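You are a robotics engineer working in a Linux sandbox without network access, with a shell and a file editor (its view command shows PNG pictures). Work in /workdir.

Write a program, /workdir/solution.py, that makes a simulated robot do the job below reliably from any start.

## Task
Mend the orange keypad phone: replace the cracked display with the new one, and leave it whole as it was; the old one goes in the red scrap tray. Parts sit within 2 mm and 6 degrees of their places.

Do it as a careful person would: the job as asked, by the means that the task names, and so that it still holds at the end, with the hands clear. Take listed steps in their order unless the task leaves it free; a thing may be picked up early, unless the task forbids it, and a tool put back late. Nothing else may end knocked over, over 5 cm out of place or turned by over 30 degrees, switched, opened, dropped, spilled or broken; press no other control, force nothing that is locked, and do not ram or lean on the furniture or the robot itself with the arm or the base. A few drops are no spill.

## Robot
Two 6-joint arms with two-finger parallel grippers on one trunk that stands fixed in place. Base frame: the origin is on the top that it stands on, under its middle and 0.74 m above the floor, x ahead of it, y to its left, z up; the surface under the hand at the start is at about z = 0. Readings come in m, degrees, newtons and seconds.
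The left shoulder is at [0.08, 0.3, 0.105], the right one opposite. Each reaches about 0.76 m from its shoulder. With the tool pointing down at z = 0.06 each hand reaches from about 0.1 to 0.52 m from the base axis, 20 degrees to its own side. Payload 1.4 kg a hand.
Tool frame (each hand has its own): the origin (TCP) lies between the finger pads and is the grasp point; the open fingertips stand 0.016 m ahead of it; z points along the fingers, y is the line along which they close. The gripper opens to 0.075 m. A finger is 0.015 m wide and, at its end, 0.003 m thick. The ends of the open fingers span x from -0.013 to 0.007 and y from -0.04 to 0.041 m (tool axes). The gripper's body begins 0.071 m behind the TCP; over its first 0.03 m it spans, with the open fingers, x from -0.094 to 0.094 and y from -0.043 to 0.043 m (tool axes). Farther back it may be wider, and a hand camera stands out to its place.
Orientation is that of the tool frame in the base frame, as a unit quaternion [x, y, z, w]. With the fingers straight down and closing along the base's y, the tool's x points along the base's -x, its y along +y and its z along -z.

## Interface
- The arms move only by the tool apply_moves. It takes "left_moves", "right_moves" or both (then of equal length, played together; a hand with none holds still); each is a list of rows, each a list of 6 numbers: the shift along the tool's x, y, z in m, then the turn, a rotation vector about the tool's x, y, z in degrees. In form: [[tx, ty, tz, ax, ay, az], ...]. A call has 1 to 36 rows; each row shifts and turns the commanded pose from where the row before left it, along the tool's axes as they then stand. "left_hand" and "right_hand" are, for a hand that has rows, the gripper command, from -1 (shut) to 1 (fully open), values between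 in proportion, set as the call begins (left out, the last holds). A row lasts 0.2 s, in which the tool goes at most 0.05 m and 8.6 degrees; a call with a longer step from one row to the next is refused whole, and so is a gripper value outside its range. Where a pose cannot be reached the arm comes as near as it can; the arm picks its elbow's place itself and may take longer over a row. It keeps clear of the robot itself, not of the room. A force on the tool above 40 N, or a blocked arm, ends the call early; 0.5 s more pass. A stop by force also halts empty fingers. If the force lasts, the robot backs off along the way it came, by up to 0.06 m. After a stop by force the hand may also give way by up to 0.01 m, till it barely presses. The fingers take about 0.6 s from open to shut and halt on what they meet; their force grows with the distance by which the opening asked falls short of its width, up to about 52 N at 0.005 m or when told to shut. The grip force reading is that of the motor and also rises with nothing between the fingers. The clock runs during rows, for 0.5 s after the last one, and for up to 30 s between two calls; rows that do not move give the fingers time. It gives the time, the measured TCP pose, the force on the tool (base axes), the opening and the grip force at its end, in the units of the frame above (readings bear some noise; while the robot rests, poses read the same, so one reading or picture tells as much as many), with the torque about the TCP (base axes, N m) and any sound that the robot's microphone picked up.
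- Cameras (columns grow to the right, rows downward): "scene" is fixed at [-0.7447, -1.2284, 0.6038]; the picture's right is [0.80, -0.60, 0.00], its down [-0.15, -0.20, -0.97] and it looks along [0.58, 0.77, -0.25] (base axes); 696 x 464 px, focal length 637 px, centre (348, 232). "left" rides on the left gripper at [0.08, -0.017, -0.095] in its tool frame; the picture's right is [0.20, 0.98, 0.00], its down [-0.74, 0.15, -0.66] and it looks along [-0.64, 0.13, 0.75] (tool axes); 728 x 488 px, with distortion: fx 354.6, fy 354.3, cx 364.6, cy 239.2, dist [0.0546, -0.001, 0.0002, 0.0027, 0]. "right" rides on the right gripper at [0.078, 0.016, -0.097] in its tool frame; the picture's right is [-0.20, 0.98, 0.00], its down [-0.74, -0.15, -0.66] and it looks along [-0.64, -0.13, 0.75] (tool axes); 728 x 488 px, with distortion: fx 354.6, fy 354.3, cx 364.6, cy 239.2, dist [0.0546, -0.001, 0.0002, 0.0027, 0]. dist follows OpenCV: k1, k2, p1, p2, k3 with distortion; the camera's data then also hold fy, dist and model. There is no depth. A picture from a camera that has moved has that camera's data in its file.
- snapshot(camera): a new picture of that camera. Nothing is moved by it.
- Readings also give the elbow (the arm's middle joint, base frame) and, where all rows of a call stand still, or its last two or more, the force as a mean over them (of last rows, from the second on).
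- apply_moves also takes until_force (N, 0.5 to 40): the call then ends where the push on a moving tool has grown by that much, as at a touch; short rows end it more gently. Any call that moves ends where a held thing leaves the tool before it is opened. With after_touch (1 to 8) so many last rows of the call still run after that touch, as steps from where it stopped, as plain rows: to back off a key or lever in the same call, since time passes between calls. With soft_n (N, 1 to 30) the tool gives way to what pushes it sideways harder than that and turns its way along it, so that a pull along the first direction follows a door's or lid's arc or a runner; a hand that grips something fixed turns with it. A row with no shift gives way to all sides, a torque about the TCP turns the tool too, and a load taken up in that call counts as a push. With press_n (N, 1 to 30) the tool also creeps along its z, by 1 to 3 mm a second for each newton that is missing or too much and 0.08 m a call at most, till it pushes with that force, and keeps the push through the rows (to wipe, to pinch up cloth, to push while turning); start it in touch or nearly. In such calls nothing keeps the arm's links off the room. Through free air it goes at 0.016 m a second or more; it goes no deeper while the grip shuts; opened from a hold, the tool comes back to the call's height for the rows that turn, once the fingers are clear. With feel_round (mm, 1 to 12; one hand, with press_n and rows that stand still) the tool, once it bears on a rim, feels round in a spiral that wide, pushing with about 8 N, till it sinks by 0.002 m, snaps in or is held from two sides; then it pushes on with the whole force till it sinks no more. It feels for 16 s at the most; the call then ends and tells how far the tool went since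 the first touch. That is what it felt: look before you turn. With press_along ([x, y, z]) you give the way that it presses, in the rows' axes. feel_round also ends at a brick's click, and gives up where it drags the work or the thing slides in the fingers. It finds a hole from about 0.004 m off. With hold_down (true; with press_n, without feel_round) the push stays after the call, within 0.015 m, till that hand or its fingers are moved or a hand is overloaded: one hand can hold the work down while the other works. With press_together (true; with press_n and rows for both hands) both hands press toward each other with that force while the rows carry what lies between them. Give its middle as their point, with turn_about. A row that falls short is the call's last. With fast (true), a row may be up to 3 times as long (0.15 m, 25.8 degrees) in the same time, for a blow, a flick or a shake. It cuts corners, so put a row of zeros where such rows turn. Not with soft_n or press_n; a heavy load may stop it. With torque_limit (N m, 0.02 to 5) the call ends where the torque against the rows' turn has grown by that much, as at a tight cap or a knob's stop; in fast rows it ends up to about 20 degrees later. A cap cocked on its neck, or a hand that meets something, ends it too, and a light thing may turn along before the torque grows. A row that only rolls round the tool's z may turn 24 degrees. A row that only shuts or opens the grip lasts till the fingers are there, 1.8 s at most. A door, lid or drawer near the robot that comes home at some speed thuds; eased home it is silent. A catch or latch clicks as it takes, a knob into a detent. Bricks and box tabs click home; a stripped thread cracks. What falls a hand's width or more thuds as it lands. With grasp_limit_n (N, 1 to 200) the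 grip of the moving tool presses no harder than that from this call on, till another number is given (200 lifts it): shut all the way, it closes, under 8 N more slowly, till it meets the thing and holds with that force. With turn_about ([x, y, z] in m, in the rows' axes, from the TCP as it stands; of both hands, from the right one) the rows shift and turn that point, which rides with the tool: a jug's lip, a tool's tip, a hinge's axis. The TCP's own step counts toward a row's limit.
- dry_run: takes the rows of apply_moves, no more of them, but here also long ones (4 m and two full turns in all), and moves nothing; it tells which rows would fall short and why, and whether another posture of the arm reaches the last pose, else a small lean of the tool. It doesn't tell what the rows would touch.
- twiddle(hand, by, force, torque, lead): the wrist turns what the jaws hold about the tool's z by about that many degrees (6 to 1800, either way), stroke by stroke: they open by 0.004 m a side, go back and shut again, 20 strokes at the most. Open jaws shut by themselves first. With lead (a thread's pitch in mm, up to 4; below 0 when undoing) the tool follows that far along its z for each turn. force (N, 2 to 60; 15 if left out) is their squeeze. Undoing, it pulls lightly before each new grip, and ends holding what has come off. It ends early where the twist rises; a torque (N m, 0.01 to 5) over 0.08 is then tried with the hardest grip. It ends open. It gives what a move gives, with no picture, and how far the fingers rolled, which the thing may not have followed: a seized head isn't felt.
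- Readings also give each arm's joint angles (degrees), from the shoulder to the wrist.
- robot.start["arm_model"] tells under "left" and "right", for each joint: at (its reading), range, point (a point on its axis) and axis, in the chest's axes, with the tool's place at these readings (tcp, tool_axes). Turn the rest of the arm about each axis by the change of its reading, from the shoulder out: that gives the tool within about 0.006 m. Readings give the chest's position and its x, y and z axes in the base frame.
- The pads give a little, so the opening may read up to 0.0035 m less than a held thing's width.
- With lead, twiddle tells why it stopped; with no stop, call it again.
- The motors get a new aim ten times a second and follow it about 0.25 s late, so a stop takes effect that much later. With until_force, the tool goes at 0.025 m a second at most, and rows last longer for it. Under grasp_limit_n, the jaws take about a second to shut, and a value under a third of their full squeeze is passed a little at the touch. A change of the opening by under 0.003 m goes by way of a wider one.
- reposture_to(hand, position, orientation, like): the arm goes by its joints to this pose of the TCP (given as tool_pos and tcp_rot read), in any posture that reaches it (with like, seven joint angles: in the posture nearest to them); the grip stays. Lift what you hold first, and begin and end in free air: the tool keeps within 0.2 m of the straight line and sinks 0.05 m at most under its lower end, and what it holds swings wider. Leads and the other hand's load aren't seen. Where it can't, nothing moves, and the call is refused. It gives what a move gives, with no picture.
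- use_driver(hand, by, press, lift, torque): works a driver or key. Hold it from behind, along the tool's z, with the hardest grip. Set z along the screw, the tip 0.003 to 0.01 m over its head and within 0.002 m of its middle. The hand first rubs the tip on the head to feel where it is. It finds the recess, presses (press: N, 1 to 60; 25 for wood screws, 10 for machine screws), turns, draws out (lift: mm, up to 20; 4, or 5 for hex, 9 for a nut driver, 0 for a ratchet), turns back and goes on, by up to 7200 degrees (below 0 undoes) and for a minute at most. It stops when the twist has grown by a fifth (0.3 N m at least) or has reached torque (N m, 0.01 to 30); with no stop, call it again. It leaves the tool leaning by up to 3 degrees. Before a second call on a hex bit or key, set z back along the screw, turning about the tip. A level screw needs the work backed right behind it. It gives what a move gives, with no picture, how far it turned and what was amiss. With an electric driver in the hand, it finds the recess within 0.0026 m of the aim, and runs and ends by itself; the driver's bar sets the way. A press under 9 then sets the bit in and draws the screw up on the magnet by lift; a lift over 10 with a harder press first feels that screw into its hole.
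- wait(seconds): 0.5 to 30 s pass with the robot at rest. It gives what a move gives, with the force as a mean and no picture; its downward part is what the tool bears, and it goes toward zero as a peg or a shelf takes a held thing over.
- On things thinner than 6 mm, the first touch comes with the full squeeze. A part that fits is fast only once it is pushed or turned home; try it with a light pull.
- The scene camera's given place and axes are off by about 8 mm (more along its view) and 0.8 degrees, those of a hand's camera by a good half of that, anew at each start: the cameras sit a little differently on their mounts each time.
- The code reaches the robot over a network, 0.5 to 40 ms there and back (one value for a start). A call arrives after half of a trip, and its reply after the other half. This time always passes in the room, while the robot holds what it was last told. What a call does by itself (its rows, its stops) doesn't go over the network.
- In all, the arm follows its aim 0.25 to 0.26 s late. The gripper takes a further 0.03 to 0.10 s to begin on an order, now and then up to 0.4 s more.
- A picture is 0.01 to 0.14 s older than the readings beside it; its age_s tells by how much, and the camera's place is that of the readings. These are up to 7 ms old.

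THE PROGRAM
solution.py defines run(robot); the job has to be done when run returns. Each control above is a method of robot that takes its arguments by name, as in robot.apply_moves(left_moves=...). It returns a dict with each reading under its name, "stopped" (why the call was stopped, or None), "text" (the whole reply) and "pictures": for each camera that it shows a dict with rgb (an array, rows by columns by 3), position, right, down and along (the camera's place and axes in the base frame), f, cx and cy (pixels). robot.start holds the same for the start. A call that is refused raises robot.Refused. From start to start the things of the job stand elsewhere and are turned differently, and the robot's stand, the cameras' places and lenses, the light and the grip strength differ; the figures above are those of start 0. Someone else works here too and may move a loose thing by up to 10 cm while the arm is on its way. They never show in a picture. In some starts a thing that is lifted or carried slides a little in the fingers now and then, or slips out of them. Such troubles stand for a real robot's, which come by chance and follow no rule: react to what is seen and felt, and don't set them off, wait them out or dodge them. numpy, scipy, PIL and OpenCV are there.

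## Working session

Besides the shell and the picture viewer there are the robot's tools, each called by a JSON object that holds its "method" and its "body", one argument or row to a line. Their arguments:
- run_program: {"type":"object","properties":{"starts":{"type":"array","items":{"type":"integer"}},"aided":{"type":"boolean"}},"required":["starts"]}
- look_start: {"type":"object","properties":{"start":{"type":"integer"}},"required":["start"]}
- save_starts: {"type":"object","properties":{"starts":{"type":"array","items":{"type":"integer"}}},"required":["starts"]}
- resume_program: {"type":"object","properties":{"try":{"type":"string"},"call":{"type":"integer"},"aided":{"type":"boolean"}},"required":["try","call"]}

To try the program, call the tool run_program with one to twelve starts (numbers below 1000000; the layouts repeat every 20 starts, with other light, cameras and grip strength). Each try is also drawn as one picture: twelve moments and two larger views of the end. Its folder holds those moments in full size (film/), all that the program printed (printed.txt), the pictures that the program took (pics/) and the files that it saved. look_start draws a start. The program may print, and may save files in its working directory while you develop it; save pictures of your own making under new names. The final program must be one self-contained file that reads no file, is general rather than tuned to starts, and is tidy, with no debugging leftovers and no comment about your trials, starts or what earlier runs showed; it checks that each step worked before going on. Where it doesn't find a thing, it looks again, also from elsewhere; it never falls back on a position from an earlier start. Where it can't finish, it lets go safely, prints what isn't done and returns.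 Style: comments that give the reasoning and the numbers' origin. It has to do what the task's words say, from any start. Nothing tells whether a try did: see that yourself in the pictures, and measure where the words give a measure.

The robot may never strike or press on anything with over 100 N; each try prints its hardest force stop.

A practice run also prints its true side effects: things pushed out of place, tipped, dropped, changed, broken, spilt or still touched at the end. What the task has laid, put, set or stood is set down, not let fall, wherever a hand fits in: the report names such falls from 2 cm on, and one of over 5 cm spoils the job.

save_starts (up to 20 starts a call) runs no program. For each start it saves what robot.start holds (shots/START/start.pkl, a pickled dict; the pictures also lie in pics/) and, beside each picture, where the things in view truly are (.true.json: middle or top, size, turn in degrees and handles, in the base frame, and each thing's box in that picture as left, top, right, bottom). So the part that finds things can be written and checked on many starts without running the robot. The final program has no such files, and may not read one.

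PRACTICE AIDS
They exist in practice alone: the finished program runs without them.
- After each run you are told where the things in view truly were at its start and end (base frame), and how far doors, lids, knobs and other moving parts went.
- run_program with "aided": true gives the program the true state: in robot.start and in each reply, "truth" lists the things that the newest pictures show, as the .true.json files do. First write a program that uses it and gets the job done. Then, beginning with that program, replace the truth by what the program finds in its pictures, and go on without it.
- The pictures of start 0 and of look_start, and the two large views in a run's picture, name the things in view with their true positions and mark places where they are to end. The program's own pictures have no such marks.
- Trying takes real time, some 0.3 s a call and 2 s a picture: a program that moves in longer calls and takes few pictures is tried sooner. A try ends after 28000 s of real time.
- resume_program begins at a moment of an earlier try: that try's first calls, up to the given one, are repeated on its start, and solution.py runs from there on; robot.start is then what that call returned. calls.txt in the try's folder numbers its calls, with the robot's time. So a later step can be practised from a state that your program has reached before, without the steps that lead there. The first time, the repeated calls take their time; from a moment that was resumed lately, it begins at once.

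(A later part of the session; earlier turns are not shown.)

```bash
cd /workdir/dev; cat job.py
```

```text
# ------------------------------------------------------------------ the job

OVER_ALL = 47.0     # a height that clears the phone (41.5), the tallest thing, with the arm's error
BITE = 0.8          # the fingertips end this far above a part's foot: lower, they would land on the phone's body


class Job:
    def __init__(self, robot):
        self.hand = Hand(robot)
        self.where = {}                                 # where each thing was seen last
        self.fitted = {COVER, MAT, RETAINER, OLD}       # the parts that sit in the phone
        # How uncertain the six joints' bias and the phone's x, y, z and yaw are.
        self.doubt = np.diag(np.square([2.0] * 6 + [30, 30, 4, 10]))

    # -------------------------------------------------------------- seeing

    def world(self):
        """The pose of the base frame in the camera's frame."""
        return self.hand.eye @ inv(self.hand.at())

    def sight_phone(self, picture, loose=None, learn=True):
        """Corrects the hand's pose by the phone in a picture, in which a loose part may lie on it."""
        hand, phone = self.hand, self.where[PHONE]
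        marks = [PHONE.outline] if COVER in self.fitted else [PLATE, RIM]
        marks.append(SEATED_KEYS if MAT in self.fitted else DOMES)
        hidden = picture.shadow(loose[1], loose[0].solids) if loose else None
        at, share, hits = picture.fit(np.vstack(marks), self.world() @ phone, (2, 2, 2, 1, 1, 1), (4, 3, 2), hidden)
        if share < 0.55 or hits < 50:
            raise Trouble('cannot see the phone in its clamp')
        self.learn(inv(at) @ hand.eye, learn)

    def learn(self, grip, lasting=True):
        """Takes in where the grip was seen in the phone's frame.

        The hand's error comes mostly from a steady bias of each joint, which a Kalman filter estimates
        together with the phone's place. A hand that presses is bent, so nothing lasting is learnt from it."""
        hand = self.hand
        angles = hand.arm.solve(hand.reading())
        if lasting:
            at, slopes = hand.arm.chain(angles + hand.bias)
            seen = self.where[PHONE] @ grip
            swing = np.r_[np.radians(np.cross([0, 0, 1], seen[:3, 3] - self.where[PHONE][:3, 3])), 0, 0, 1]
            slopes = np.c_[slopes, -np.eye(6)[:, :3], -swing]
            noise = np.diag(np.square([0.7, 0.7, 0.7, 0.3, 0.3, 0.3]))      # play in the gears
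            gain = self.doubt @ slopes.T @ inv(slopes @ self.doubt @ slopes.T + noise)
            change = gain @ offset(at, seen)
            self.doubt -= gain @ slopes @ self.doubt
            hand.bias += change[:6]
            self.where[PHONE] = moved(self.where[PHONE], np.r_[change[6:9], 0, 0, change[9]])
        hand.rest = offset(hand.arm.chain(angles + hand.bias)[0], self.where[PHONE] @ grip)

    def measure(self, thing, picture, guess, reach=9.0, least=0.7):
        """A thing's pose near a guess, or None. Most of its edges in view must lie where its shape puts them."""
        world = self.world()
        lean = 3 if thing is PHONE else 1.5     # the phone is seen before the hand's tilt is known
        guesses = [world @ guess @ pose(rz=yaw) for yaw in range(-6, 7, 2)]
        starts = [world @ guess] + picture.search(thing.outline, guesses, lattice(reach, reach, 6, 1.5), 2)[:2]
        fits = [picture.fit(thing.outline, start, (3, 3, 5, lean, lean, 3), (6, 4, 3, 2)) for start in starts]
        at, share, hits = max(fits, key=lambda fit: fit[1] * fit[2])
        if share > least and hits > 0.3 * len(thing.outline) and looks_right(thing, picture, at):
            return inv(world) @ at
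        return None

    def spot(self, thing, picture):
        """The places anywhere in a picture where a thing seems to lie, at any yaw."""
        world = self.world()
        cells = lattice(700, 700, 0, 50) + [0, 0, thing.level]
        ahead = carry_points(world, cells)
        in_view = (np.abs(picture.project(ahead) - picture.centre) < picture.centre + 20).all(1)
        cells = cells[in_view & (ahead[:, 2] > 60) & (norm(ahead, axis=1) < 380)]
        yaws = range(-90, 90, 8) if thing is TRAY else range(-180, 180, 8)      # the tray's two ends are alike
        guesses = [world @ pose(*cell, rz=yaw) for cell in cells for yaw in yaws]
        tried = []
        for at in picture.search(thing.outline[::len(thing.outline) // 100 + 1], guesses, lattice(27, 27, 0, 3), 4):
            if all(norm(six(inv(other) @ at) * [1, 1, 1, 0, 0, 0.4]) > 7 for other in tried):
                tried.append(at)
            if len(tried) == 4:
                break
        places = [self.measure(thing, picture, inv(world) @ at, least=0.62) for at in tried]
        return [at for at in places if at is not None]

    def views(self, around):
        """Takes pictures of the bench, nearest to a point first. They are taken from short of the leaflets."""
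        bench = [np.array([x, y]) for x in (150, 235, 320) for y in range(-50, 551, 120)]
        around = np.array([np.clip(around[0], 150, 320), around[1]])
        for x, y in [around] + sorted(bench, key=lambda point: norm(point - around)):
            # From this height the camera has the 90 by 200 mm under the hand in clear view. A load stays low.
            goal = pose(x, y, OVER_ALL if self.hand.load else 115)
            if self.hand.reaches(goal):
                self.travel(goal)
                yield self.hand.look()

    def find(self, thing, viewpoint):
        """Looks for a thing where it was seen last, then all round; each find is confirmed from a viewpoint near it."""
        def guesses():
            last = self.where.get(thing)
            if last is not None:
                yield last
            for picture in self.views((self.where.get(PHONE, self.hand.at()) if last is None else last)[:2, 3]):
                yield from self.spot(thing, picture)

        for guess in guesses():
            if self.hand.reaches(viewpoint(guess)):
                self.travel(viewpoint(guess))
                picture = self.hand.look()
                at = self.measure(thing, picture, guess, reach=12)
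                if at is not None:
                    self.where[thing] = at
                    return picture
        raise Trouble(f'cannot find the {thing.name}')

    # -------------------------------------------------------------- moving

    def travel(self, goal, **options):
        """Goes up, across and down, with the fingertips or the load's foot just high enough."""
        hand = self.hand
        start = hand.at()
        hang = -carry_points(hand.held, np.vstack(hand.load.solids))[:, 2].min() if hand.load else -4.0
        floor = OVER_ALL + max(hang, 0 if hand.load else 4) + (self.where[PHONE][2, 3] if PHONE in self.where else 0)
        ends = [moved(at, [0, 0, max(floor - at[2, 3], 0), 0, 0, 0]) for at in (start, goal)]
        way = [moved(ends[0], offset(*ends) * share) for share in np.linspace(0, 1, 5)]
        for at in way[1:-1]:
            # Within 0.13 m of its first joint's axis the arm can't point down.
            out = at[:2, 3] - hand.arm.points[0, :2]
            at[:2, 3] += out * max(130 / norm(out) - 1, 0)
        if norm(offset(start, goal)[:2]) < 4:
            way = []
        hand.go(*way, goal, step=20 if hand.load else 30, **options)

    def above(self, at, height=OVER_ALL + 4):
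        """The level pose over a place, at its yaw."""
        return pose(at[0, 3], at[1, 3], height + self.where[PHONE][2, 3], rz=yaw_of(at))

    def holding(self, at):
        """The hand's pose that brings its load to a pose."""
        return at @ inv(self.hand.held)

    def load_at(self):
        return self.hand.at() @ self.hand.held

    # -------------------------------------------------------------- steps

    def survey(self):
        """Finds the phone, learns the hand's error from it, and makes sure that all else is there before opening it."""
        hand = self.hand
        hand.open(WIDEST)
        start = hand.at()
        hand.go(pose(200, start[1, 3], 115), step=30)
        picture = self.find(PHONE, lambda at: pose(at[0, 3] - 15, at[1, 3], 90, rz=np.clip(yaw_of(at), -45, 45)))
        if not hand.calibrated:
            raise Trouble('cannot see the fingers')
        grip = inv(self.where[PHONE]) @ hand.at()
        self.where[PHONE] = pose(*self.where[PHONE][:2, 3], 0, rz=yaw_of(self.where[PHONE]))
        self.learn(grip)
        missing = [BOARD, TRAY, NEW]
        for picture in self.views(self.where[PHONE][:2, 3] - [30, 0]):
            for thing in missing[:]:
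                for at in self.spot(thing, picture)[:1]:
                    self.where[thing] = at
                    missing.remove(thing)
            if not missing:
                break
        if missing:
            raise Trouble('cannot find the ' + ', the '.join(thing.name for thing in missing))
        for part in self.fitted:
            self.where[part] = self.where[PHONE] @ part.seat

    def in_phone(self, at):
        x, y, z = (inv(self.where[PHONE]) @ at)[:3, 3]
        return abs(x) < 60 and abs(y) < 25 and z > 20

    def locate(self, part):
        """Finds a part and leaves the open hand over it."""
        hand = self.hand
        if abs(hand.opening() - WIDEST) > 3:
            self.travel(self.above(hand.at()), opening=WIDEST)
        picture = self.find(part, lambda at: self.above(at))
        if self.in_phone(self.where[part]):
            seen = self.world() @ self.where[part]
            self.sight_phone(picture, None if part in self.fitted else (part, seen))
            self.where[part] = inv(self.world()) @ seen

    def pick(self, part):
        """Grips a part across its middle and lifts it a little."""
        hand = self.hand
        room = part.width + 11
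        hand.go(self.where[part] @ pose(z=part.height + 7), step=15, opening=room, pause=3)
        for _ in range(5):
            hand.settle(self.where[part] @ pose(z=BITE), (1.2, 1.2, 0.45))
            at = self.measure(part, hand.look(), self.where[part], reach=3)
            if at is None:
                raise Trouble(f'the {part.name} is no longer between the fingers')
            self.where[part] = at
            if (np.abs((inv(at) @ hand.at())[:3, 3] - [0, 0, BITE]) < (2, 2, 0.7)).all():
                break
        start = hand.at()
        hand.held = inv(start) @ self.where[part]
        hand.held[1, 3] = 0
        hand.shut(part)
        self.fitted.discard(part)
        # The snaps let go at about 5 N, which the soft arm builds up over 7 mm.
        hand.go(moved(start, [0, 0, 14 if part.snaps else 10, 0, 0, 0]), step=3)
        hand.look()
        self.where[part] = self.load_at()
        if self.where[part][2, 3] - (start @ hand.held)[2, 3] < 5:
            raise Trouble(f'the {part.name} does not come up')

    def let_go(self):
        """Opens the fingers where they stand and rises clear."""
        hand = self.hand
        part = hand.load
        self.where[part] = self.load_at()
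        here = hand.at()
        hand.go(here)
        hand.open(part.width + 9)
        hand.go(moved(here, [0, 0, part.height + 6, 0, 0, 0]), step=5)

    def set_down(self, thing, place):
        """Lays the load on a place of the board or the tray, which is looked at again first."""
        hand = self.hand

        def spot_on(at):
            if thing is TRAY:
                return pose(*carry_points(at, place[:3, 3]), rz=yaw_of(self.where[PHONE]))
            return at @ place

        self.find(thing, lambda at: self.holding(self.above(spot_on(at), OVER_ALL)))
        goal = self.holding(spot_on(self.where[thing]))
        hand.settle(goal @ pose(z=8), 1.2, step=10)
        for depth in range(3, 16, 3):
            hand.send([hand.aim(moved(goal, [0, 0, -depth, 0, 0, 0]))], step=2)
            # It has landed once the hand stays 2 mm above its command, which is more than friction leaves.
            if hand.at()[2, 3] - (goal[2, 3] - depth) > 2:
                return self.let_go()
        raise Trouble(f'the {hand.load.name} finds no ground on the {thing.name}')

    def misfit(self, part, at):
        """How far a part's corners lie from their places in the seat: at most sideways, and at most above."""
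        corners = block(-part.length / 2, part.length / 2, -part.width / 2, part.width / 2, 0, 0)
        miss = carry_points(inv(self.where[PHONE] @ part.seat) @ at, corners) - corners
        return np.abs(miss[:, :2]).max(), miss[:, 2].max()

    def push(self, part, stages, pivot=(0, 0, 0)):
        """Leads the load through stages: (shift and turn about a pivot, from its seat; force; rows to get there)."""
        hand, phone = self.hand, self.where[PHONE]
        anchor = phone @ part.seat @ pose(*pivot)
        commands = []
        for (a, force_a, _), (b, force_b, count) in zip(stages, stages[1:]):
            for row in np.linspace(np.r_[a, force_a], np.r_[b, force_b], count + 1)[1:]:
                at = anchor @ pose(*row[:6])
                commands.append(hand.aim(self.holding(at @ inv(pose(*pivot))), phone[:3, :3] @ row[6:], at[:3, 3]))
        hand.send(commands)

    def slide_in(self, part):
        """Puts a loose part between its guides, which leave 0.3 mm of play and have no chamfer.

        The arm can't stop that exactly, so the guides steer. Tilted, the part sets its far left corner down
        3 mm inside them, while its other corners clear their 2 mm. It slides left to the guide, lowers its
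        far edge, slides ahead to the guides, and lowers the rest. Half a degree of yaw centres its near end."""
        corner = (part.length / 2, part.width / 2, 0)
        start = (-2.5, -3, 4, -6, 5, 0.5)
        anchor = self.where[PHONE] @ part.seat @ pose(*corner)
        self.hand.settle(self.holding(anchor @ pose(*start) @ inv(pose(*corner))), 0.8)
        self.push(part, [(start, (0, 0, 0), 0),
                         ((-2.5, -3, 0, -6, 5, 0.5), (0, 0, -1.5), 4),
                         ((-2.5, 0.3, 0, -6, 5, 0.5), (0, 3.5, -1.2), 5),
                         ((-2.5, 0.3, 0, 0.5, 5, 0.5), (0, 1.5, -1.5), 5),
                         ((0.3, 0.3, 0, 0.5, 5, 0.5), (4.5, 0.5, -1), 6),
                         ((0.3, 0.3, 0, 0, -0.5, 0.5), (2, 1.5, -2), 6),
                         ((0, 0, 0, 0, 0, 0), (0, 0, -2), 3)], corner)

    def snap_on(self, part):
        """Lowers a part on its snaps, which draw it in from 1 mm off. Circling under a light push helps them."""
        home = (0, 0, 0, 0, 0, 0)
        start = (0, 0, 6.5, 0, 0, 0)
        self.hand.settle(self.holding(self.where[PHONE] @ part.seat @ pose(*start)), (0.5, 0.5, 1))
        circle = [(home, (1.5 * np.cos(angle), 1.5 * np.sin(angle), -3), 2) for angle in np.radians(range(0, 361, 60))]
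        self.push(part, [(start, (0, 0, 0), 0), (home, (0, 0, -2), 6), *circle, (home, (0, 0, -5), 2)])

    def insert(self, part):
        """Seats the load in the phone, and lets go only when it is seen to be down."""
        hand = self.hand
        home = (0, 0, 0, 0, 0, 0)
        self.travel(self.holding(self.above(self.where[PHONE] @ part.seat, OVER_ALL)))
        for _ in range(8):
            self.sight_phone(hand.look())
            hand.heard = ''
            (self.snap_on if part.snaps else self.slide_in)(part)
            self.sight_phone(hand.look(), learn=False)
            aside, up = self.misfit(part, self.load_at())
            if part.snaps and aside < 1.2:
                # Twice the force that the snaps need, and a third of what lifts the body out of its clamp.
                self.push(part, [(home, (0, 0, -5), 0), (home, (0, 0, -11), 4), (home, (0, 0, -2), 4)])
                if 'snap' in hand.heard:
                    return self.let_go()
            elif aside < 1.2 and up < 1.6:
                return self.let_go()
            hand.go(moved(hand.at(), [0, 0, 12, 0, 0, 0]), step=3)
        raise Trouble(f'the {part.name} does not go into its seat')

    def bring(self, part, target):
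        """Moves a part to the phone, the board or the tray, and looks whether it is there."""
        for _ in range(4):
            self.locate(part)
            if self.arrived(part, target):
                return
            self.pick(part)
            if target is PHONE:
                self.insert(part)
            else:
                self.set_down(target, PARKING[part] if target is BOARD else pose(z=4))
        raise Trouble(f'the {part.name} does not stay where it is put')

    def arrived(self, part, target):
        at = self.where[part]
        if target is PHONE:
            aside, up = self.misfit(part, at)
            if aside < 1.2 and up < 1.3:
                self.fitted.add(part)
            return part in self.fitted
        x, y, z = (inv(self.where[target]) @ at)[:3, 3]
        return abs(x) < target.length / 2 and abs(y) < target.width / 2 and z < 20

    def recover(self):
        """After trouble: lays down what is still held, and rises."""
        hand = self.hand
        if hand.load:
            part = hand.load
            self.set_down(*((TRAY, pose(z=4)) if part is OLD else (BOARD, PARKING[part])))
        elif hand.opening() < WIDEST - 3:
            hand.open(min(hand.opening() + 9, WIDEST))
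        self.travel(self.above(hand.at()))


def run(robot):
    job = Job(robot)
    job.survey()
    steps = [(COVER, BOARD), (MAT, BOARD), (RETAINER, BOARD), (OLD, TRAY),
             (NEW, PHONE), (RETAINER, PHONE), (MAT, PHONE), (COVER, PHONE)]
    troubles = 0
    for part, target in steps:
        while True:
            try:
                job.bring(part, target)
                break
            except Trouble as trouble:
                print(f'{trouble}; trying again')
                troubles += 1
                job.recover()
                if troubles > 8:
                    print('Not done')
                    return
    job.travel(job.above(job.where[PHONE] @ pose(x=-20), 100))
    print('Done')
```

```bash
cd /workdir/dev; cat dbg.py off.py; cat vt.py
```

```text
# ---- development only
import pickle, time, traceback
np.set_printoptions(precision=1, suppress=True, linewidth=200)
LOG = open('log.txt', 'w'); STATE = dict(n=0, job=None, t0=time.time())
def log(*a):
    print(*a, file=LOG, flush=True)
def _wrap(cls, name, after=None, before=None):
    f = getattr(cls, name)
    def g(self, *a, **k):
        if before: before(self, *a, **k)
        r = f(self, *a, **k)
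        if after: after(self, r, *a, **k)
        return r
    setattr(cls, name, g)
def _init(self, r, *a): STATE['job'] = self
_wrap(Job, '__init__', _init)
_P = Picture.__init__
def _pinit(self, data):
    _P(self, data); STATE['n'] += 1; self.n = STATE['n']; j = STATE['job']
    if j:
        h = j.hand
        pickle.dump(dict(pic={k: v for k, v in data.items() if k != 'rgb'}, eye=h.eye, at=h.at(), w=h.opening(), load=h.load and h.load.name, held=h.held,
                         where={t.name: m for t, m in j.where.items()}, fitted=[p.name for p in j.fitted], png=cv2.imencode('.png', data['rgb'][..., ::-1])[1]), open('p%03d.pkl' % self.n, 'wb'))
Picture.__init__ = _pinit
FITS = []
_wrap(Picture, 'fit', lambda s, r, o, *a, **k: FITS.append((r[1], r[2], r[2] / len(o))))
def _best():
    b = max(FITS, key=lambda f: f[0] * f[1]) if FITS else (0, 0, 0); FITS.clear(); return '%.2f/%.2f' % (b[0], b[2])
_clear = lambda *a, **k: FITS.clear()
def _rel(j, m): return six(inv(j.where[PHONE]) @ m) if PHONE in j.where else six(m)
_wrap(Job, 'measure', lambda s, r, t, p, g, **k: log('  p%d measure' % p.n, t.name, _best(), 'guess', _rel(s, g)[[0, 1, 2, 5]], None if r is None else _rel(s, r), 'hand', None if r is None else six(inv(r) @ s.hand.at())), _clear)
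_wrap(Job, 'sight_phone', lambda s, r, p, *a, **k: log('  p%d phone' % p.n, _best(), 'rest', s.hand.rest), _clear)
_wrap(Hand, 'see_load', lambda s, r, p: log('  p%d held' % p.n, _best(), six(r)), _clear)
_wrap(Job, 'misfit', lambda s, r, p, at: log('  misfit', p.name, '%.2f %.2f' % r, six(inv(s.where[PHONE] @ p.seat) @ at), s.hand.heard, 'IN' if s.hand.load else 'FREE'))
_wrap(Hand, 'shut', lambda s, r, p: log('  shut %.1f' % s.opening()))
_wrap(Job, 'survey', lambda s, r: log('bias', s.hand.bias, 'phone', six(s.where[PHONE]), 'eye', six(inv(s.hand.eye))))
for _n in ('bring', 'pick', 'insert', 'set_down', 'recover', 'let_go'):
    _wrap(Job, _n, None, lambda s, *a, _n=_n: log('%s t=%.0f real=%.0f' % (_n, s.hand.reply['time_s'], time.time() - STATE['t0']), *[x.name for x in a if isinstance(x, Thing)]))
_T = Trouble.__init__
def _tinit(self, m):
    _T(self, m); r = STATE['job'].hand.reply; log('TROUBLE', m, '| t', r['time_s'], 'stopped', r['stopped'], 'heard', r.get('heard'), 'hand', _rel(STATE['job'], STATE['job'].hand.at()))
Trouble.__init__ = _tinit
# offline access to dbg pickles
exec(open('/workdir/dev/core.py').read()); exec(open('/workdir/dev/things.py').read()); exec(open('/workdir/dev/hand.py').read()); exec(open('/workdir/dev/job.py').read()); exec(open('/workdir/dev/vt.py').read())
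TH={t.name:t for t in (COVER,MAT,RETAINER,OLD,NEW,PHONE,TRAY,BOARD)}
def rd(run): return glob.glob('/workdir/runs/%s*'%run)[0]
def get(run,n,hide=True):
    d=load(rd(run)+'/p%03d.pkl'%n); d['pic']['rgb']=cv2.imdecode(d['png'],1)[...,::-1]; P=Picture(d['pic']); d['world']=d['eye']@inv(d['at'])
    if hide:
        P.hide(d['eye'],[(np.array(s)+[0,d['w']/2,0])*[1,k,1] for s in FINGER_SOLIDS for k in (-1,1)])
        if d['load']: P.hide(d['eye']@d['held'],TH[d['load']].solids)
    return P,d
def show(run,ns,cols=3,s=0.75,roi=None):
    ims=[]
    for n in ns:
        r=run
        if isinstance(n,tuple): r,n=n
        P,d=get(r,n); im=draw(P,[],s,roi); cv2.putText(im,'%s p%d'%(r,n),(4,14),0,0.5,(0,255,255),1); ims.append(im)
    cv2.imwrite('/workdir/v/m.jpg',grid(ims,cols),[1,88])
# offline tools
import numpy as np, cv2, pickle, glob, json
from scipy.spatial.transform import Rotation as Rot
from scipy.optimize import least_squares
np.set_printoptions(precision=3, suppress=True, linewidth=170)
def T(R=None, p=(0,0,0)):
    M=np.eye(4); M[:3,:3]=np.eye(3) if R is None else R; M[:3,3]=p; return M
def inv(M): return np.linalg.inv(M)
def tw(v): return T(Rot.from_rotvec(v[3:6],degrees=True).as_matrix(), v[:3])
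def vec(M): return np.r_[M[:3,3], Rot.from_matrix(M[:3,:3]).as_rotvec(degrees=True)]
def ap(M,P): return np.asarray(P,float)@M[:3,:3].T+M[:3,3]
def campose(pic):
    return T(Rot.from_matrix(np.array([pic['right'],pic['down'],pic['along']]).T).as_matrix(), np.array(pic['position'])*1000)
def proj(pic,P):
    x,y=P[...,0]/P[...,2],P[...,1]/P[...,2]
    k1,k2,p1,p2,k3=pic.get('dist',[0]*5); r=x*x+y*y; g=1+r*(k1+r*(k2+r*k3))
    return np.stack([pic['f']*(x*g+2*p1*x*y+p2*(r+2*x*x))+pic['cx'], pic.get('fy',pic['f'])*(y*g+p1*(r+2*y*y)+2*p2*x*y)+pic['cy']],-1)
def rays(pic,uv):
    K=np.array([[pic['f'],0,pic['cx']],[0,pic.get('fy',pic['f']),pic['cy']],[0,0,1]])
    n=cv2.undistortPoints(np.asarray(uv,float).reshape(-1,1,2),K,np.array(pic.get('dist',[0]*5),float)).reshape(-1,2)
    return np.c_[n,np.ones(len(n))]
def ortho(pic,CO,z,xr,yr,res=0.1,grid=10):
    xs=np.arange(xr[0],xr[1],res); ys=np.arange(yr[1],yr[0],-res)
    X,Y=np.meshgrid(xs,ys); uv=proj(pic,ap(CO,np.stack([X,Y,np.full_like(X,z)],-1))).astype(np.float32)
    o=cv2.remap(np.ascontiguousarray(pic['rgb'][...,::-1]),uv[...,0],uv[...,1],cv2.INTER_CUBIC)
    if grid:
        for x in np.arange(np.ceil(xr[0]/grid)*grid,xr[1],grid):
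            c=int(round((x-xr[0])/res)); cv2.putText(o,'%d'%x,(c+1,12),0,0.4,(0,255,255),1)
            for y in np.arange(np.ceil(yr[0]/grid)*grid,yr[1],grid):
                r=int(round((yr[1]-y)/res)); cv2.drawMarker(o,(c,r),(255,0,255),cv2.MARKER_CROSS,7)
                if x==np.ceil(xr[0]/grid)*grid: cv2.putText(o,'%d'%y,(1,r-2),0,0.4,(0,255,255),1)
    return o
def load(f): return pickle.load(open(f,'rb'))
def crop(pic,x0,x1,y0,y1,s,g=20):
    im=(255*(pic['rgb'][y0:y1,x0:x1,::-1]/255.)**0.6).astype(np.uint8)
    o=cv2.resize(im,None,fx=s,fy=s,interpolation=cv2.INTER_CUBIC)
    for x in range(-(-x0//g)*g,x1,g):
        cv2.putText(o,str(x),(int((x-x0+.5)*s),12),0,0.4,(0,255,255),1)
        for y in range(-(-y0//g)*g,y1,g):
            cv2.drawMarker(o,(int((x-x0+.5)*s),int((y-y0+.5)*s)),(255,0,255),0,5)
            if x<x0+g: cv2.putText(o,str(y),(0,int((y-y0+.5)*s)),0,0.4,(0,255,255),1)
    return o
def draw(P, items, s=2, roi=None, hidden=None, rot=True):
    im=cv2.resize((255*(P.rgb[...,::-1]/255)**0.8).astype(np.uint8),None,fx=s,fy=s,interpolation=cv2.INTER_CUBIC)
    hidden=P.hidden if hidden is None else hidden
    for it in items:
        o,at=it[:2]; h=hidden if len(it)<3 or it[2] is None else hidden|it[2]
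        pts,uv,n,c=P.edges_in_view(o,at,h)
        if len(uv)==0: continue
        off,con=P.find_edges(uv,n,c,2,h)
        for u,d,k in zip(uv,off,con):
            cv2.circle(im,tuple(((u+.5)*s*16-8).round().astype(int)),16,(0,255,0) if abs(d)<1 and k>0.06 else (0,0,255),-1,cv2.LINE_AA,4)
    if roi: im=im[int(roi[2]*s):int(roi[3]*s),int(roi[0]*s):int(roi[1]*s)]
    return cv2.rotate(im,cv2.ROTATE_180) if rot else im
def grid(ims,cols):
    h=max(i.shape[0] for i in ims); w=max(i.shape[1] for i in ims)
    ims=[cv2.copyMakeBorder(i,0,h-i.shape[0],0,w-i.shape[1],cv2.BORDER_CONSTANT) for i in ims]
    while len(ims)%cols: ims.append(np.zeros_like(ims[0]))
    return np.vstack([np.hstack(ims[r:r+cols]) for r in range(0,len(ims),cols)])
def bundle(build, params, free, obs, poses, priors, rounds=(4,3,2,2), psig=5.0, verbose=True):
    """obs: list of (Picture, fn(params,poses)->list of (outline, at[,hidden])); poses: dict name->4x4; priors: name->(pose, spread)."""
    names=list(poses); p0=dict(params)
    for reach in rounds:
        fixed=[]
        for P,fn in obs:
            fx=[]
            for it in fn(params,poses):
                o,at=it[:2]; h=P.hidden if len(it)<3 or it[2] is None else P.hidden|it[2]
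                eye=inv(at)[:3,3]-o[:,:3]; facing=eye[:,0]*o[:,4]-eye[:,1]*o[:,3]>0
                pts=o[:,:3].copy(); pts[facing,2]=o[facing,9]
                vis=P.edges_in_view(o,at,h)
                if len(vis[0])==0: fx.append(None); continue
                idx=np.nanargmin(np.nan_to_num(norm(pts[None]-vis[0][:,None],axis=2)+norm(o[None,:,6:9]-vis[3][:,None],axis=2),nan=1e9),axis=1)
                off,con=P.find_edges(*vis[1:],reach,h); k=con>0.06
                fx.append((idx[k],facing[idx[k]],(vis[1]+off[:,None]*vis[2])[k],vis[2][k],len(o)))
            fixed.append(fx)
        def unpack(v):
            q=dict(params); q.update({k:params[k]+v[i] for i,k in enumerate(free)})
            return q,{n:poses[n]@pose(*v[len(free)+6*i:len(free)+6*i+6]) for i,n in enumerate(names)}
        def res(v):
            q,ps=unpack(v); r=[]
            for (P,fn),fx in zip(obs,fixed):
                for it,f in zip(fn(q,ps),fx):
                    if f is None: continue
                    o,at=it[:2]; idx,fa,goal,n,L=f
                    assert len(o)==L
                    pts=o[idx,:3].copy(); pts[fa,2]=o[idx[fa],9]
                    r.append(((goal-P.project(carry_points(at,pts)))*n).sum(1))
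            r=np.concatenate(r)
            pr=[[(q[k]-p0[k])/psig for k in free]]+[six(inv(priors[n][0])@ps[n])/np.array(priors[n][1]) for n in priors]
            return r,np.concatenate(pr)
        v=np.zeros(len(free)+6*len(names)); r,pr=res(v)
        J=np.stack([(np.r_[res(v+e*1e-3)]-np.r_[r,pr])/1e-3 for e in np.eye(len(v))],1)
        for it in range(6):
            rr=r+J[:len(r)]@v
            w=np.r_[1/(1+(rr/(0.25*reach+0.8*(it<2)))**2)**2,np.ones(len(pr))]
            H=J.T@(J*w[:,None])+1e-6*np.eye(len(v)); v=-np.linalg.solve(H,J.T@(w*np.r_[r,pr]))
        params,poses=unpack(v); rr=r+J[:len(r)]@v
        if verbose: print('reach',reach,'n',len(rr),'median',np.median(np.abs(rr)).round(3),'in',(np.abs(rr)<1).mean().round(3))
    sd=np.sqrt(np.diag(np.linalg.inv(H)))
    if verbose: print(' '.join('%s=%.2f(%.2f)'%(k,params[k],sd[i]*0.5) for i,k in enumerate(free)))
    return params,poses
def seg(a,b,colour,n,low=None,trim=0.0):
    a,b=np.array(a,float),np.array(b,float); d=(b-a)/norm(b-a); a=a+trim*d; b=b-trim*d
    return line(a,b,colour,low,step=norm(b-a)/n)
def rbox(x0,x1,half,z,colour,nx,ny,r=1.0,low=None,sides='FLNR',na=0,yc=0):
    ends = {'F': ((x1, r - half), (x1, half - r)), 'L': ((x1 - r, half), (x0 + r, half)),'N': ((x0, half - r), (x0, r - half)), 'R': ((x0 + r, -half), (x1 - r, -half))}
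    rows=[seg((*ends[s][0],z),(*ends[s][1],z),colour,ny if s in 'FN' else nx,low) for s in sides]
    if na:
        for i,m in enumerate([(x1 - r, half - r), (x0 + r, half - r), (x0 + r, r - half), (x1 - r, r - half)]): rows.append(arc(*m,z,r,90*i,90*i+90,colour,low,np.pi/2*r/na))
    o=np.vstack(rows); o[:,1]+=yc; return o
```

```bash
cd /workdir; ls runs; ls runs/017*/ | head -20; ls runs/017*/ | wc -l; head -c 1500 runs/017*/calls.txt; echo; sed -n 1,70p runs/017*/log.txt | cut -c1-190
```

```text
002_start2
003_start2
004_start2
005_start0
005_start1
005_start11
005_start18
005_start5
005_start8
006_start2
007_start2
008_start2
009_start2
010_start2
011_start2
012_start2
013_start2
014_start2
015_start2
016_start18
017_start2
018_start2
calls.txt
film
film.png
log.txt
p001.pkl
p002.pkl
p003.pkl
p004.pkl
p005.pkl
p006.pkl
p007.pkl
p008.pkl
p009.pkl
p010.pkl
p011.pkl
p012.pkl
p013.pkl
p014.pkl
p015.pkl
p016.pkl
91
1 1.4 s apply_moves
2 3.5 s apply_moves
3 4.5 s apply_moves
4 4.5 s snapshot
5 10.3 s apply_moves
6 10.3 s snapshot
7 12.8 s apply_moves
8 12.9 s snapshot
9 21.7 s apply_moves
10 21.8 s snapshot
11 26.7 s apply_moves
12 26.7 s snapshot
13 31.8 s apply_moves
14 31.9 s snapshot
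15 37.6 s apply_moves
16 37.6 s snapshot
17 39.5 s apply_moves
18 40.8 s apply_moves
19 41.8 s apply_moves
20 42.7 s apply_moves
21 42.8 s snapshot
22 45.0 s apply_moves
23 47.0 s apply_moves
24 47.0 s snapshot
25 50.7 s apply_moves
26 50.7 s snapshot
27 52.5 s apply_moves
28 54.5 s apply_moves
29 55.6 s apply_moves
30 56.6 s apply_moves
31 58.2 s apply_moves
32 59.7 s apply_moves
33 60.6 s apply_moves
34 61.6 s apply_moves
35 61.6 s snapshot
36 64.9 s apply_moves
37 64.9 s snapshot
38 66.8 s apply_moves
39 67.9 s apply_moves
40 68.9 s apply_moves
41 68.9 s snapshot
42 71.2 s apply_moves
43 72.8 s apply_moves
44 72.8 s snapshot
45 75.6 s apply_moves
46 75.7 s snapshot
47 78.0 s apply_moves
48 78.1 s snapshot
49 83.1 s apply_moves
50 83.1 s snapshot
51 84.3 s apply_moves
52 84.4 s snapshot
53 89.6 s apply_moves
54 89.6 s snapshot
55 91.4 s apply_moves
56 92.4 s apply_moves
57 94.3 s apply_moves
58 95.3 s apply_moves
59 96.9 s apply_moves
60 98.2 s apply_moves
61 99.2 s apply_moves
62 100.1 s apply_moves
63 100.2 s snapshot
64 102.0 s apply_moves
65 103.2 s apply_moves
66 104.2 s apply_moves
67 104.2 s snapshot
68 106.5 s apply_moves
69 108.0 s apply_moves
70 108.1 s snapshot
71 109.3 s apply_moves
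72 109.
  p1 measure orange phone 0.74/0.59 guess [250.6 191.   -0.    4. ] [250.3 187.8  -3.6  -0.4   3.7   0.9] hand [-55.4 109.2 115.3   0.3  -3.7  -0.8]
  p1 measure orange phone 0.51/0.41 guess [ 253.  188.   -0. -180.] None hand None
  p1 measure orange phone 0.38/0.27 guess [200.8 188.   -0.    4. ] None hand None
  p1 measure orange phone 0.52/0.35 guess [ 300.  191.   -0. -180.] None hand None
  p2 measure orange phone 0.94/0.85 guess [250.3 187.8  -3.6   0.9] [250.6 197.1   0.2   1.1   4.2   0.6] hand [-24.7  -5.8  88.3  -1.2  -3.7   0.2]
  p3 measure parts board 0.69/0.60 guess [ -2.3 163.4  -2.6   3.5] [  0.2 162.2  -1.6   0.9  -0.6  -0.2] hand [ -29.5 -157.9  116.8   -0.7    0.6   -0.4]
  p3 measure parts board 0.49/0.45 guess [  0.2  82.1  -2.6 179.5] None hand None
  p3 measure parts board 0.47/0.43 guess [ -2.  162.1  -2.6 179.5] None hand None
  p3 measure parts board 0.38/0.34 guess [  1.  156.8  -2.6  91.5] None hand None
  p3 measure scrap tray 0.98/0.84 guess [  70.6 -153.4   -2.6   -2.5] [  75.7 -152.3   -5.9   -0.     0.5   -0.3] hand [-108.4  154.2  117.3    0.2   -0.5   -0.2]
  p3 measure scrap tray 0.98/0.84 guess [  75.6 -148.2   -2.6   13.5] [  75.5 -152.2   -5.8    0.1    0.5   -0.2] hand [-108.1  154.4  117.     0.2   -0.5   -0.3]
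  p3 measure scrap tray 0.53/0.49 guess [ 18.5 171.3  -2.6  -2.5] None hand None
  p3 measure scrap tray 0.47/0.42 guess [  63.5 -161.6   -2.6   85.5] None hand None
  p3 measure new display 0.53/0.53 guess [37.9 -5.9  4.4 91.5] None hand None
  p3 measure new display 0.22/0.22 guess [  7.6   9.7   4.4 -92.5] None hand None
  p3 measure new display 0.34/0.34 guess [  41.4   12.5    4.4 -100.5] None hand None
  p3 measure new display 0.41/0.41 guess [ 5.9 -2.   4.4 91.5] None hand None
  p4 measure new display 0.41/0.41 guess [ 7.9 -3.7  4.4 91.5] None hand None
  p4 measure new display 0.37/0.37 guess [  41.4   12.5    4.4 -100.5] None hand None
  p4 measure new display 0.38/0.38 guess [39.9 -4.5  4.4 99.5] None hand None
  p4 measure new display 0.36/0.36 guess [  7.6   9.7   4.4 -92.5] None hand None
  p5 measure new display 0.28/0.28 guess [24.6 -4.   4.4 99.5] None hand None
  p5 measure new display 0.31/0.31 guess [ 52.4  11.1   4.4 -84.5] None hand None
  p5 measure new display 0.35/0.35 guess [  29.1   11.8    4.4 -100.5] None hand None
  p5 measure new display 0.29/0.29 guess [51.9 -4.3  4.4 91.5] None hand None
  p6 measure new display 0.91/0.91 guess [-89.6 -93.4   4.4 -20.5] [-91.5 -90.1  12.3  -0.4  -0.5 -16.7] hand [-52.1  77.6 101.3   0.2   0.5  15.8]
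  p6 measure new display 0.60/0.60 guess [-86.4 -95.5   4.4 163.5] None hand None
  p6 measure new display 0.39/0.39 guess [-85.5 -93.    4.4  75.5] None hand None
  p6 measure new display 0.39/0.39 guess [ -85.7  -92.1    4.4 -108.5] None hand None
bias [ 0.1 -0.9 -0.2 -3.1  0.9 -0. ] phone [271.5 190.9   2.6   0.    0.    0.5] eye [-81.7 -16.4 108.9  93.8 114.8  43.4]
bring t=32 real=42 front cover parts board
  p7 measure front cover 0.90/0.90 guess [ 0.   0.  30.7  0. ] [ 0.3  0.5 30.7  0.2 -0.1  0.2] hand [-3.3 -0.4 20.2 -0.1  0.5 -0.2]
  p7 phone 0.97/0.72 rest [-0.1 -0.1 -0.2 -0.1  0.  -0.1]
pick t=38 real=47 front cover
  p8 measure front cover 0.88/0.88 guess [-0.  -0.  30.8 -0. ] [ 0.1 -0.3 30.8 -0.2  0.  -0.1] hand [ 0.3  0.3  1.2  0.2 -0.   0. ]
  shut 48.5
  p9 held 0.98/0.81 [-0.4  0.  -1.2 -0.1 -0.1 -0.1]
set_down t=47 real=56 parts board
  p10 held 0.88/0.74 [-0.2  0.1 -1.6  0.  -0.2 -0.1]
  p10 measure parts board 0.79/0.54 guess [ -0.6 164.5  -1.2  -0.3] [  1.2 161.1   1.8   3.2  -0.4   0.4] hand [-18.   56.2  43.5  -3.    0.9  -0.4]
let_go t=56 real=66
  p11 measure front cover 0.97/0.97 guess [-15.1 212.    7.5   0.1] [-15.7 212.4   5.8   1.1   0.5   0.4] hand [-1.3  0.9 45.3 -0.8 -0.4 -0.1]
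bring t=62 real=72 key mat parts board
  p12 measure key mat 0.97/0.66 guess [-25.    2.3  35.3  -0.1] [-24.9  -0.5  35.2  -0.1  -0.2  -0.3] hand [-1.   4.9 15.8  0.   0.5  0.3]
  p12 phone 0.88/0.68 rest [ 0.3  0.1 -0.1 -0.1  0.   0.1]
pick t=65 real=76 key mat
  p13 measure key mat 0.99/0.63 guess [-24.2  -0.1  35.2  -0. ] [-23.9  -0.5  35.2  -0.2  -1.   -0.2] hand [-0.6  0.6  0.9  0.   0.7  0.2]
  shut 34.8
  p14 held 0.92/0.45 [ 0.8  0.  -0.8 -0.  -0.3 -0.2]
set_down t=73 real=85 parts board
  p15 held 0.91/0.45 [ 1.   0.  -1.  -0.1 -0.7 -0.1]
  p15 measure parts board 0.67/0.42 guess [  2.7 160.2   1.5  -0.3] None hand None
  p16 held 0.90/0.44 [ 0.9  0.  -0.9 -0.  -0.4 -0.1]
  p16 measure parts board 0.72/0.51 guess [  6.8 162.1  -2.5  -5.3] [  3.1 160.5   1.3   3.5  -0.8   0.4] hand [ 0.3  1.4 45.4 -3.5  0.6 -1.6]
  p16 measure parts board 0.58/0.35 guess [  1.8  78.5  -2.5 178.7] None hand None
  p16 measure parts board 0.55/0.27 guess [ -1.2 155.2  -2.5  90.7] None hand None
  p16 measure parts board 0.53/0.28 guess [ 74.6 161.4  -2.5   2.7] None hand None
  p17 held 0.90/0.44 [ 0.9  0.  -0.9 -0.  -0.6 -0.1]
  p17 measure parts board 0.67/0.42 guess [  3.1 160.5   1.3   0.4] None hand None
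  p18 held 0.95/0.47 [ 0.9  0.  -0.9 -0.  -0.5 -0.2]
  p18 measure parts board 0.72/0.45 guess [  1.7 162.   -2.5   2.7] [  4.5 161.3  -4.5   0.6  -1.8   0.3] hand [-38.5 -39.1  51.1  -0.7   2.   -1.4]
  p18 measure parts board 0.62/0.34 guess [  4.8 155.3  -2.5  90.7] [  8.2 156.4  -5.8   1.3   2.7  89.8] hand [-35.9  45.6  48.2  -1.1  -2.5 -90.9]
  p18 measure parts board 0.40/0.31 guess [  2.  172.5  -2.5 178.7] None hand None
  p18 measure parts board 0.36/0.26 guess [  5.4 171.6  -2.5 -93.3] None hand None
  p19 held 0.89/0.44 [ 0.9  0.  -0.9 -0.1 -0.6 -0.2]
  p19 measure parts board 0.71/0.44 guess [  4.5 161.3  -4.5   0.3] [  4.6 160.6  -4.8   0.9  -2.2   0.2] hand [-35.5 -39.7  54.3  -0.8   3.   -0.1]
let_go t=94 real=116
  p20 measure key mat 0.99/0.68 guess [-31.2 118.7  14.1   0.1] [-33.4 118.3  14.    0.5   0.    0.3] hand [ 1.5  0.3 37.2 -0.2  0.  -0.3]
pick t=100 real=122 key mat
  p21 measure key mat 0.94/0.60 guess [-33.4 118.3  14.    0.3] [-33.1 117.8  13.9   0.2  -0.5   0.1] hand [ 0.   0.2  1.3  0.1  0.6 -0.2]
```

```bash
cd /workdir; sed -n 70,125p runs/017*/log.txt | cut -c1-190
```

```text
  p21 measure key mat 0.94/0.60 guess [-33.4 118.3  14.    0.3] [-33.1 117.8  13.9   0.2  -0.5   0.1] hand [ 0.   0.2  1.3  0.1  0.6 -0.2]
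  shut 34.8
  p22 held 0.91/0.47 [-0.2  0.  -0.9  0.7 -0.5 -0.4]
set_down t=108 real=130 parts board
  p23 held 0.90/0.46 [-0.2  0.  -0.9  0.9 -0.6 -0.3]
  p23 measure parts board 0.72/0.45 guess [  4.6 160.6  -4.8   0.2] [  4.4 161.   -4.6   0.7  -2.2   0.4] hand [-34.1 -41.2  53.3  -0.8   3.1   0.1]
let_go t=113 real=135
  p24 measure key mat 0.99/0.63 guess [-31.4 120.1  14.1   0.3] [-32.2 120.4  13.9   0.5   0.1   0.5] hand [ 0.9 -0.4 37.3 -0.5 -0.   0. ]
pick t=119 real=141 key mat
  p25 measure key mat 0.92/0.59 guess [-32.2 120.4  13.9   0.5] [-31.6 121.   14.    0.3  -0.6   0.5] hand [-0.2 -0.7  1.   0.1  0.7  0.1]
  shut 34.8
  p26 held 0.86/0.42 [ 0.3  0.2 -0.2 -1.5 -0.5  0.6]
set_down t=127 real=149 parts board
  p27 held 0.87/0.43 [ 0.2  0.1  0.  -2.3 -0.8  0.5]
  p27 measure parts board 0.75/0.47 guess [  4.4 161.   -4.6   0.4] [  4.9 160.2  -4.    0.2  -3.6  -0. ] hand [-33.7 -40.7  52.8   1.1   4.4  -0.2]
let_go t=133 real=157
  p28 measure key mat 0.96/0.65 guess [-30.2 119.1  14.6   0.1] [-31.  119.1  13.8   0.5  -0.3  -0.4] hand [-0.2  0.7 38.  -0.2  0.2  0.2]
pick t=139 real=163 key mat
  p29 measure key mat 0.90/0.58 guess [-31.  119.1  13.8  -0.4] [-30.5 119.   14.1   0.2  -0.8  -0.5] hand [-0.3  0.2  0.8  0.3  0.3  0.3]
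  shut 34.8
  p30 held 0.93/0.45 [ 0.5 -0.   0.3  0.5 -0.4 -0.5]
set_down t=148 real=174 parts board
  p31 held 0.90/0.45 [ 0.6  0.   0.1  0.9 -0.4 -0.4]
  p31 measure parts board 0.74/0.47 guess [  4.9 160.2  -4.   -0. ] [  4.6 160.9  -4.3   0.2  -3.6   0.3] hand [-33.1 -41.7  53.8  -0.5   4.2  -0. ]
let_go t=154 real=182
TROUBLE the key mat does not stay where it is put | t 157.6 stopped None heard None hand [-28.5 118.1  29.6  -0.1  -3.    0.5]
recover t=158 real=185
bring t=160 real=188 key mat parts board
  p32 measure key mat 0.96/0.61 guess [-29.  120.   14.7   0.4] [-30.5 120.8  13.7   0.6  -0.4   0.6] hand [ 2.6 -0.8 41.4 -0.5  0.6 -0. ]
pick t=163 real=191 key mat
  p33 measure key mat 0.92/0.58 guess [-30.5 120.8  13.7   0.6] [-30.2 119.9  13.7   0.2  -0.8   0.5] hand [-0.3  0.4  1.2  0.2  0.5  0.1]
  shut 34.8
  p34 held 0.91/0.46 [-0.3 -0.2  0.4  1.4 -0.5 -0.9]
set_down t=174 real=204 parts board
  p35 held 0.92/0.47 [-0.2 -0.1  0.4  2.6 -0.5 -0.8]
  p35 measure parts board 0.73/0.47 guess [  4.6 160.9  -4.3   0.3] [  4.2 160.7  -4.1   0.1  -3.5   0.2] hand [-30.9 -41.4  54.   -1.    4.2   0.9]
let_go t=188 real=220
  p36 measure key mat 0.93/0.59 guess [-30.  120.2  17.6   0.4] [-29.7 120.7  13.6   0.6  -0.6   0.7] hand [ 1.9 -1.2 50.5 -0.5  0.7 -0.2]
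bring t=194 real=226 retainer parts board
  p37 measure retainer 0.93/0.93 guess [22.9  1.1 34.5 -0.8] [24.4 -1.2 34.5 -0.  -0.5  0. ] hand [-1.5  3.6 30.3  0.3  0.7 -0.9]
  p37 phone 0.97/0.72 rest [ 0.3  0.4 -0.1 -0.   0.2  0.1]
pick t=197 real=230 retainer
  p38 measure retainer 0.91/0.91 guess [24.4 -0.  34.3  0. ] [24.8 -0.2 34.4 -0.3 -0.4 -0. ] hand [-0.3 -0.4 11.3  0.3  0.2  0.1]
  p39 measure retainer 0.90/0.90 guess [24.8 -0.2 34.4 -0. ] [24.8  0.3 34.3 -0.1 -0.5  0.1] hand [-0.5 -0.3 10.3  0.2  0.2  0.1]
  p40 measure retainer 0.91/0.91 guess [24.8  0.3 34.3  0.1] [25.   0.6 34.4 -0.2 -0.4  0.2] hand [ 0.1 -0.4 10.5  0.2  0.1 -0. ]
  p41 measure retainer 0.90/0.90 guess [25.   0.6 34.4  0.2] [24.8  0.2 34.6 -0.1 -0.4  0.1] hand [-0.   0.6 10.9  0.2  0.1 -0. ]
  p42 measure retainer 0.90/0.90 guess [24.8  0.2 34.6  0.1] [24.7 -0.2 34.4 -0.2 -0.5  0. ] hand [ 0.5  0.1 10.4  0.2  0.2  0.1]
TROUBLE the fingers shut to 0 mm, not on the retainer | t 249.6 stopped None heard None hand [24.3  0.3 44.3  0.  -0.3  0.2]
recover t=250 real=281
bring t=252 real=283 retainer parts board
  p43 measure retainer 0.92/0.92 guess [24.7 -0.2 34.4  0. ] [24.4  0.5 34.4 -0.1 -0.1  0. ] hand [ 1.2 -1.4 30.9  0.3 -0.   0.1]
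  p43 phone 0.97/0.69 rest [ 0.2 -0.1 -0.1 -0.   0.1  0. ]
pick t=254 real=287 retainer
  p44 measure retainer 0.90/0.90 guess [24.4  0.  34.3  0. ] [24.9  0.1 34.2 -0.2 -0.6  0.1] hand [-0.3  0.1 11.3  0.3  0.2  0.1]
  p45 measure retainer 0.91/0.91 guess [24.9  0.1 34.2  0.1] [24.6 -0.2 34.2 -0.3 -0.5  0. ] hand [-0.7  0.4 10.2  0.3  0.3 -0. ]
  p46 measure retainer 0.90/0.90 guess [24.6 -0.2 34.2  0. ] [24.9 -0.2 34.2 -0.2 -0.5  0.1] hand [ 0.3 -0.  10.4  0.2  0.2 -0.1]
```

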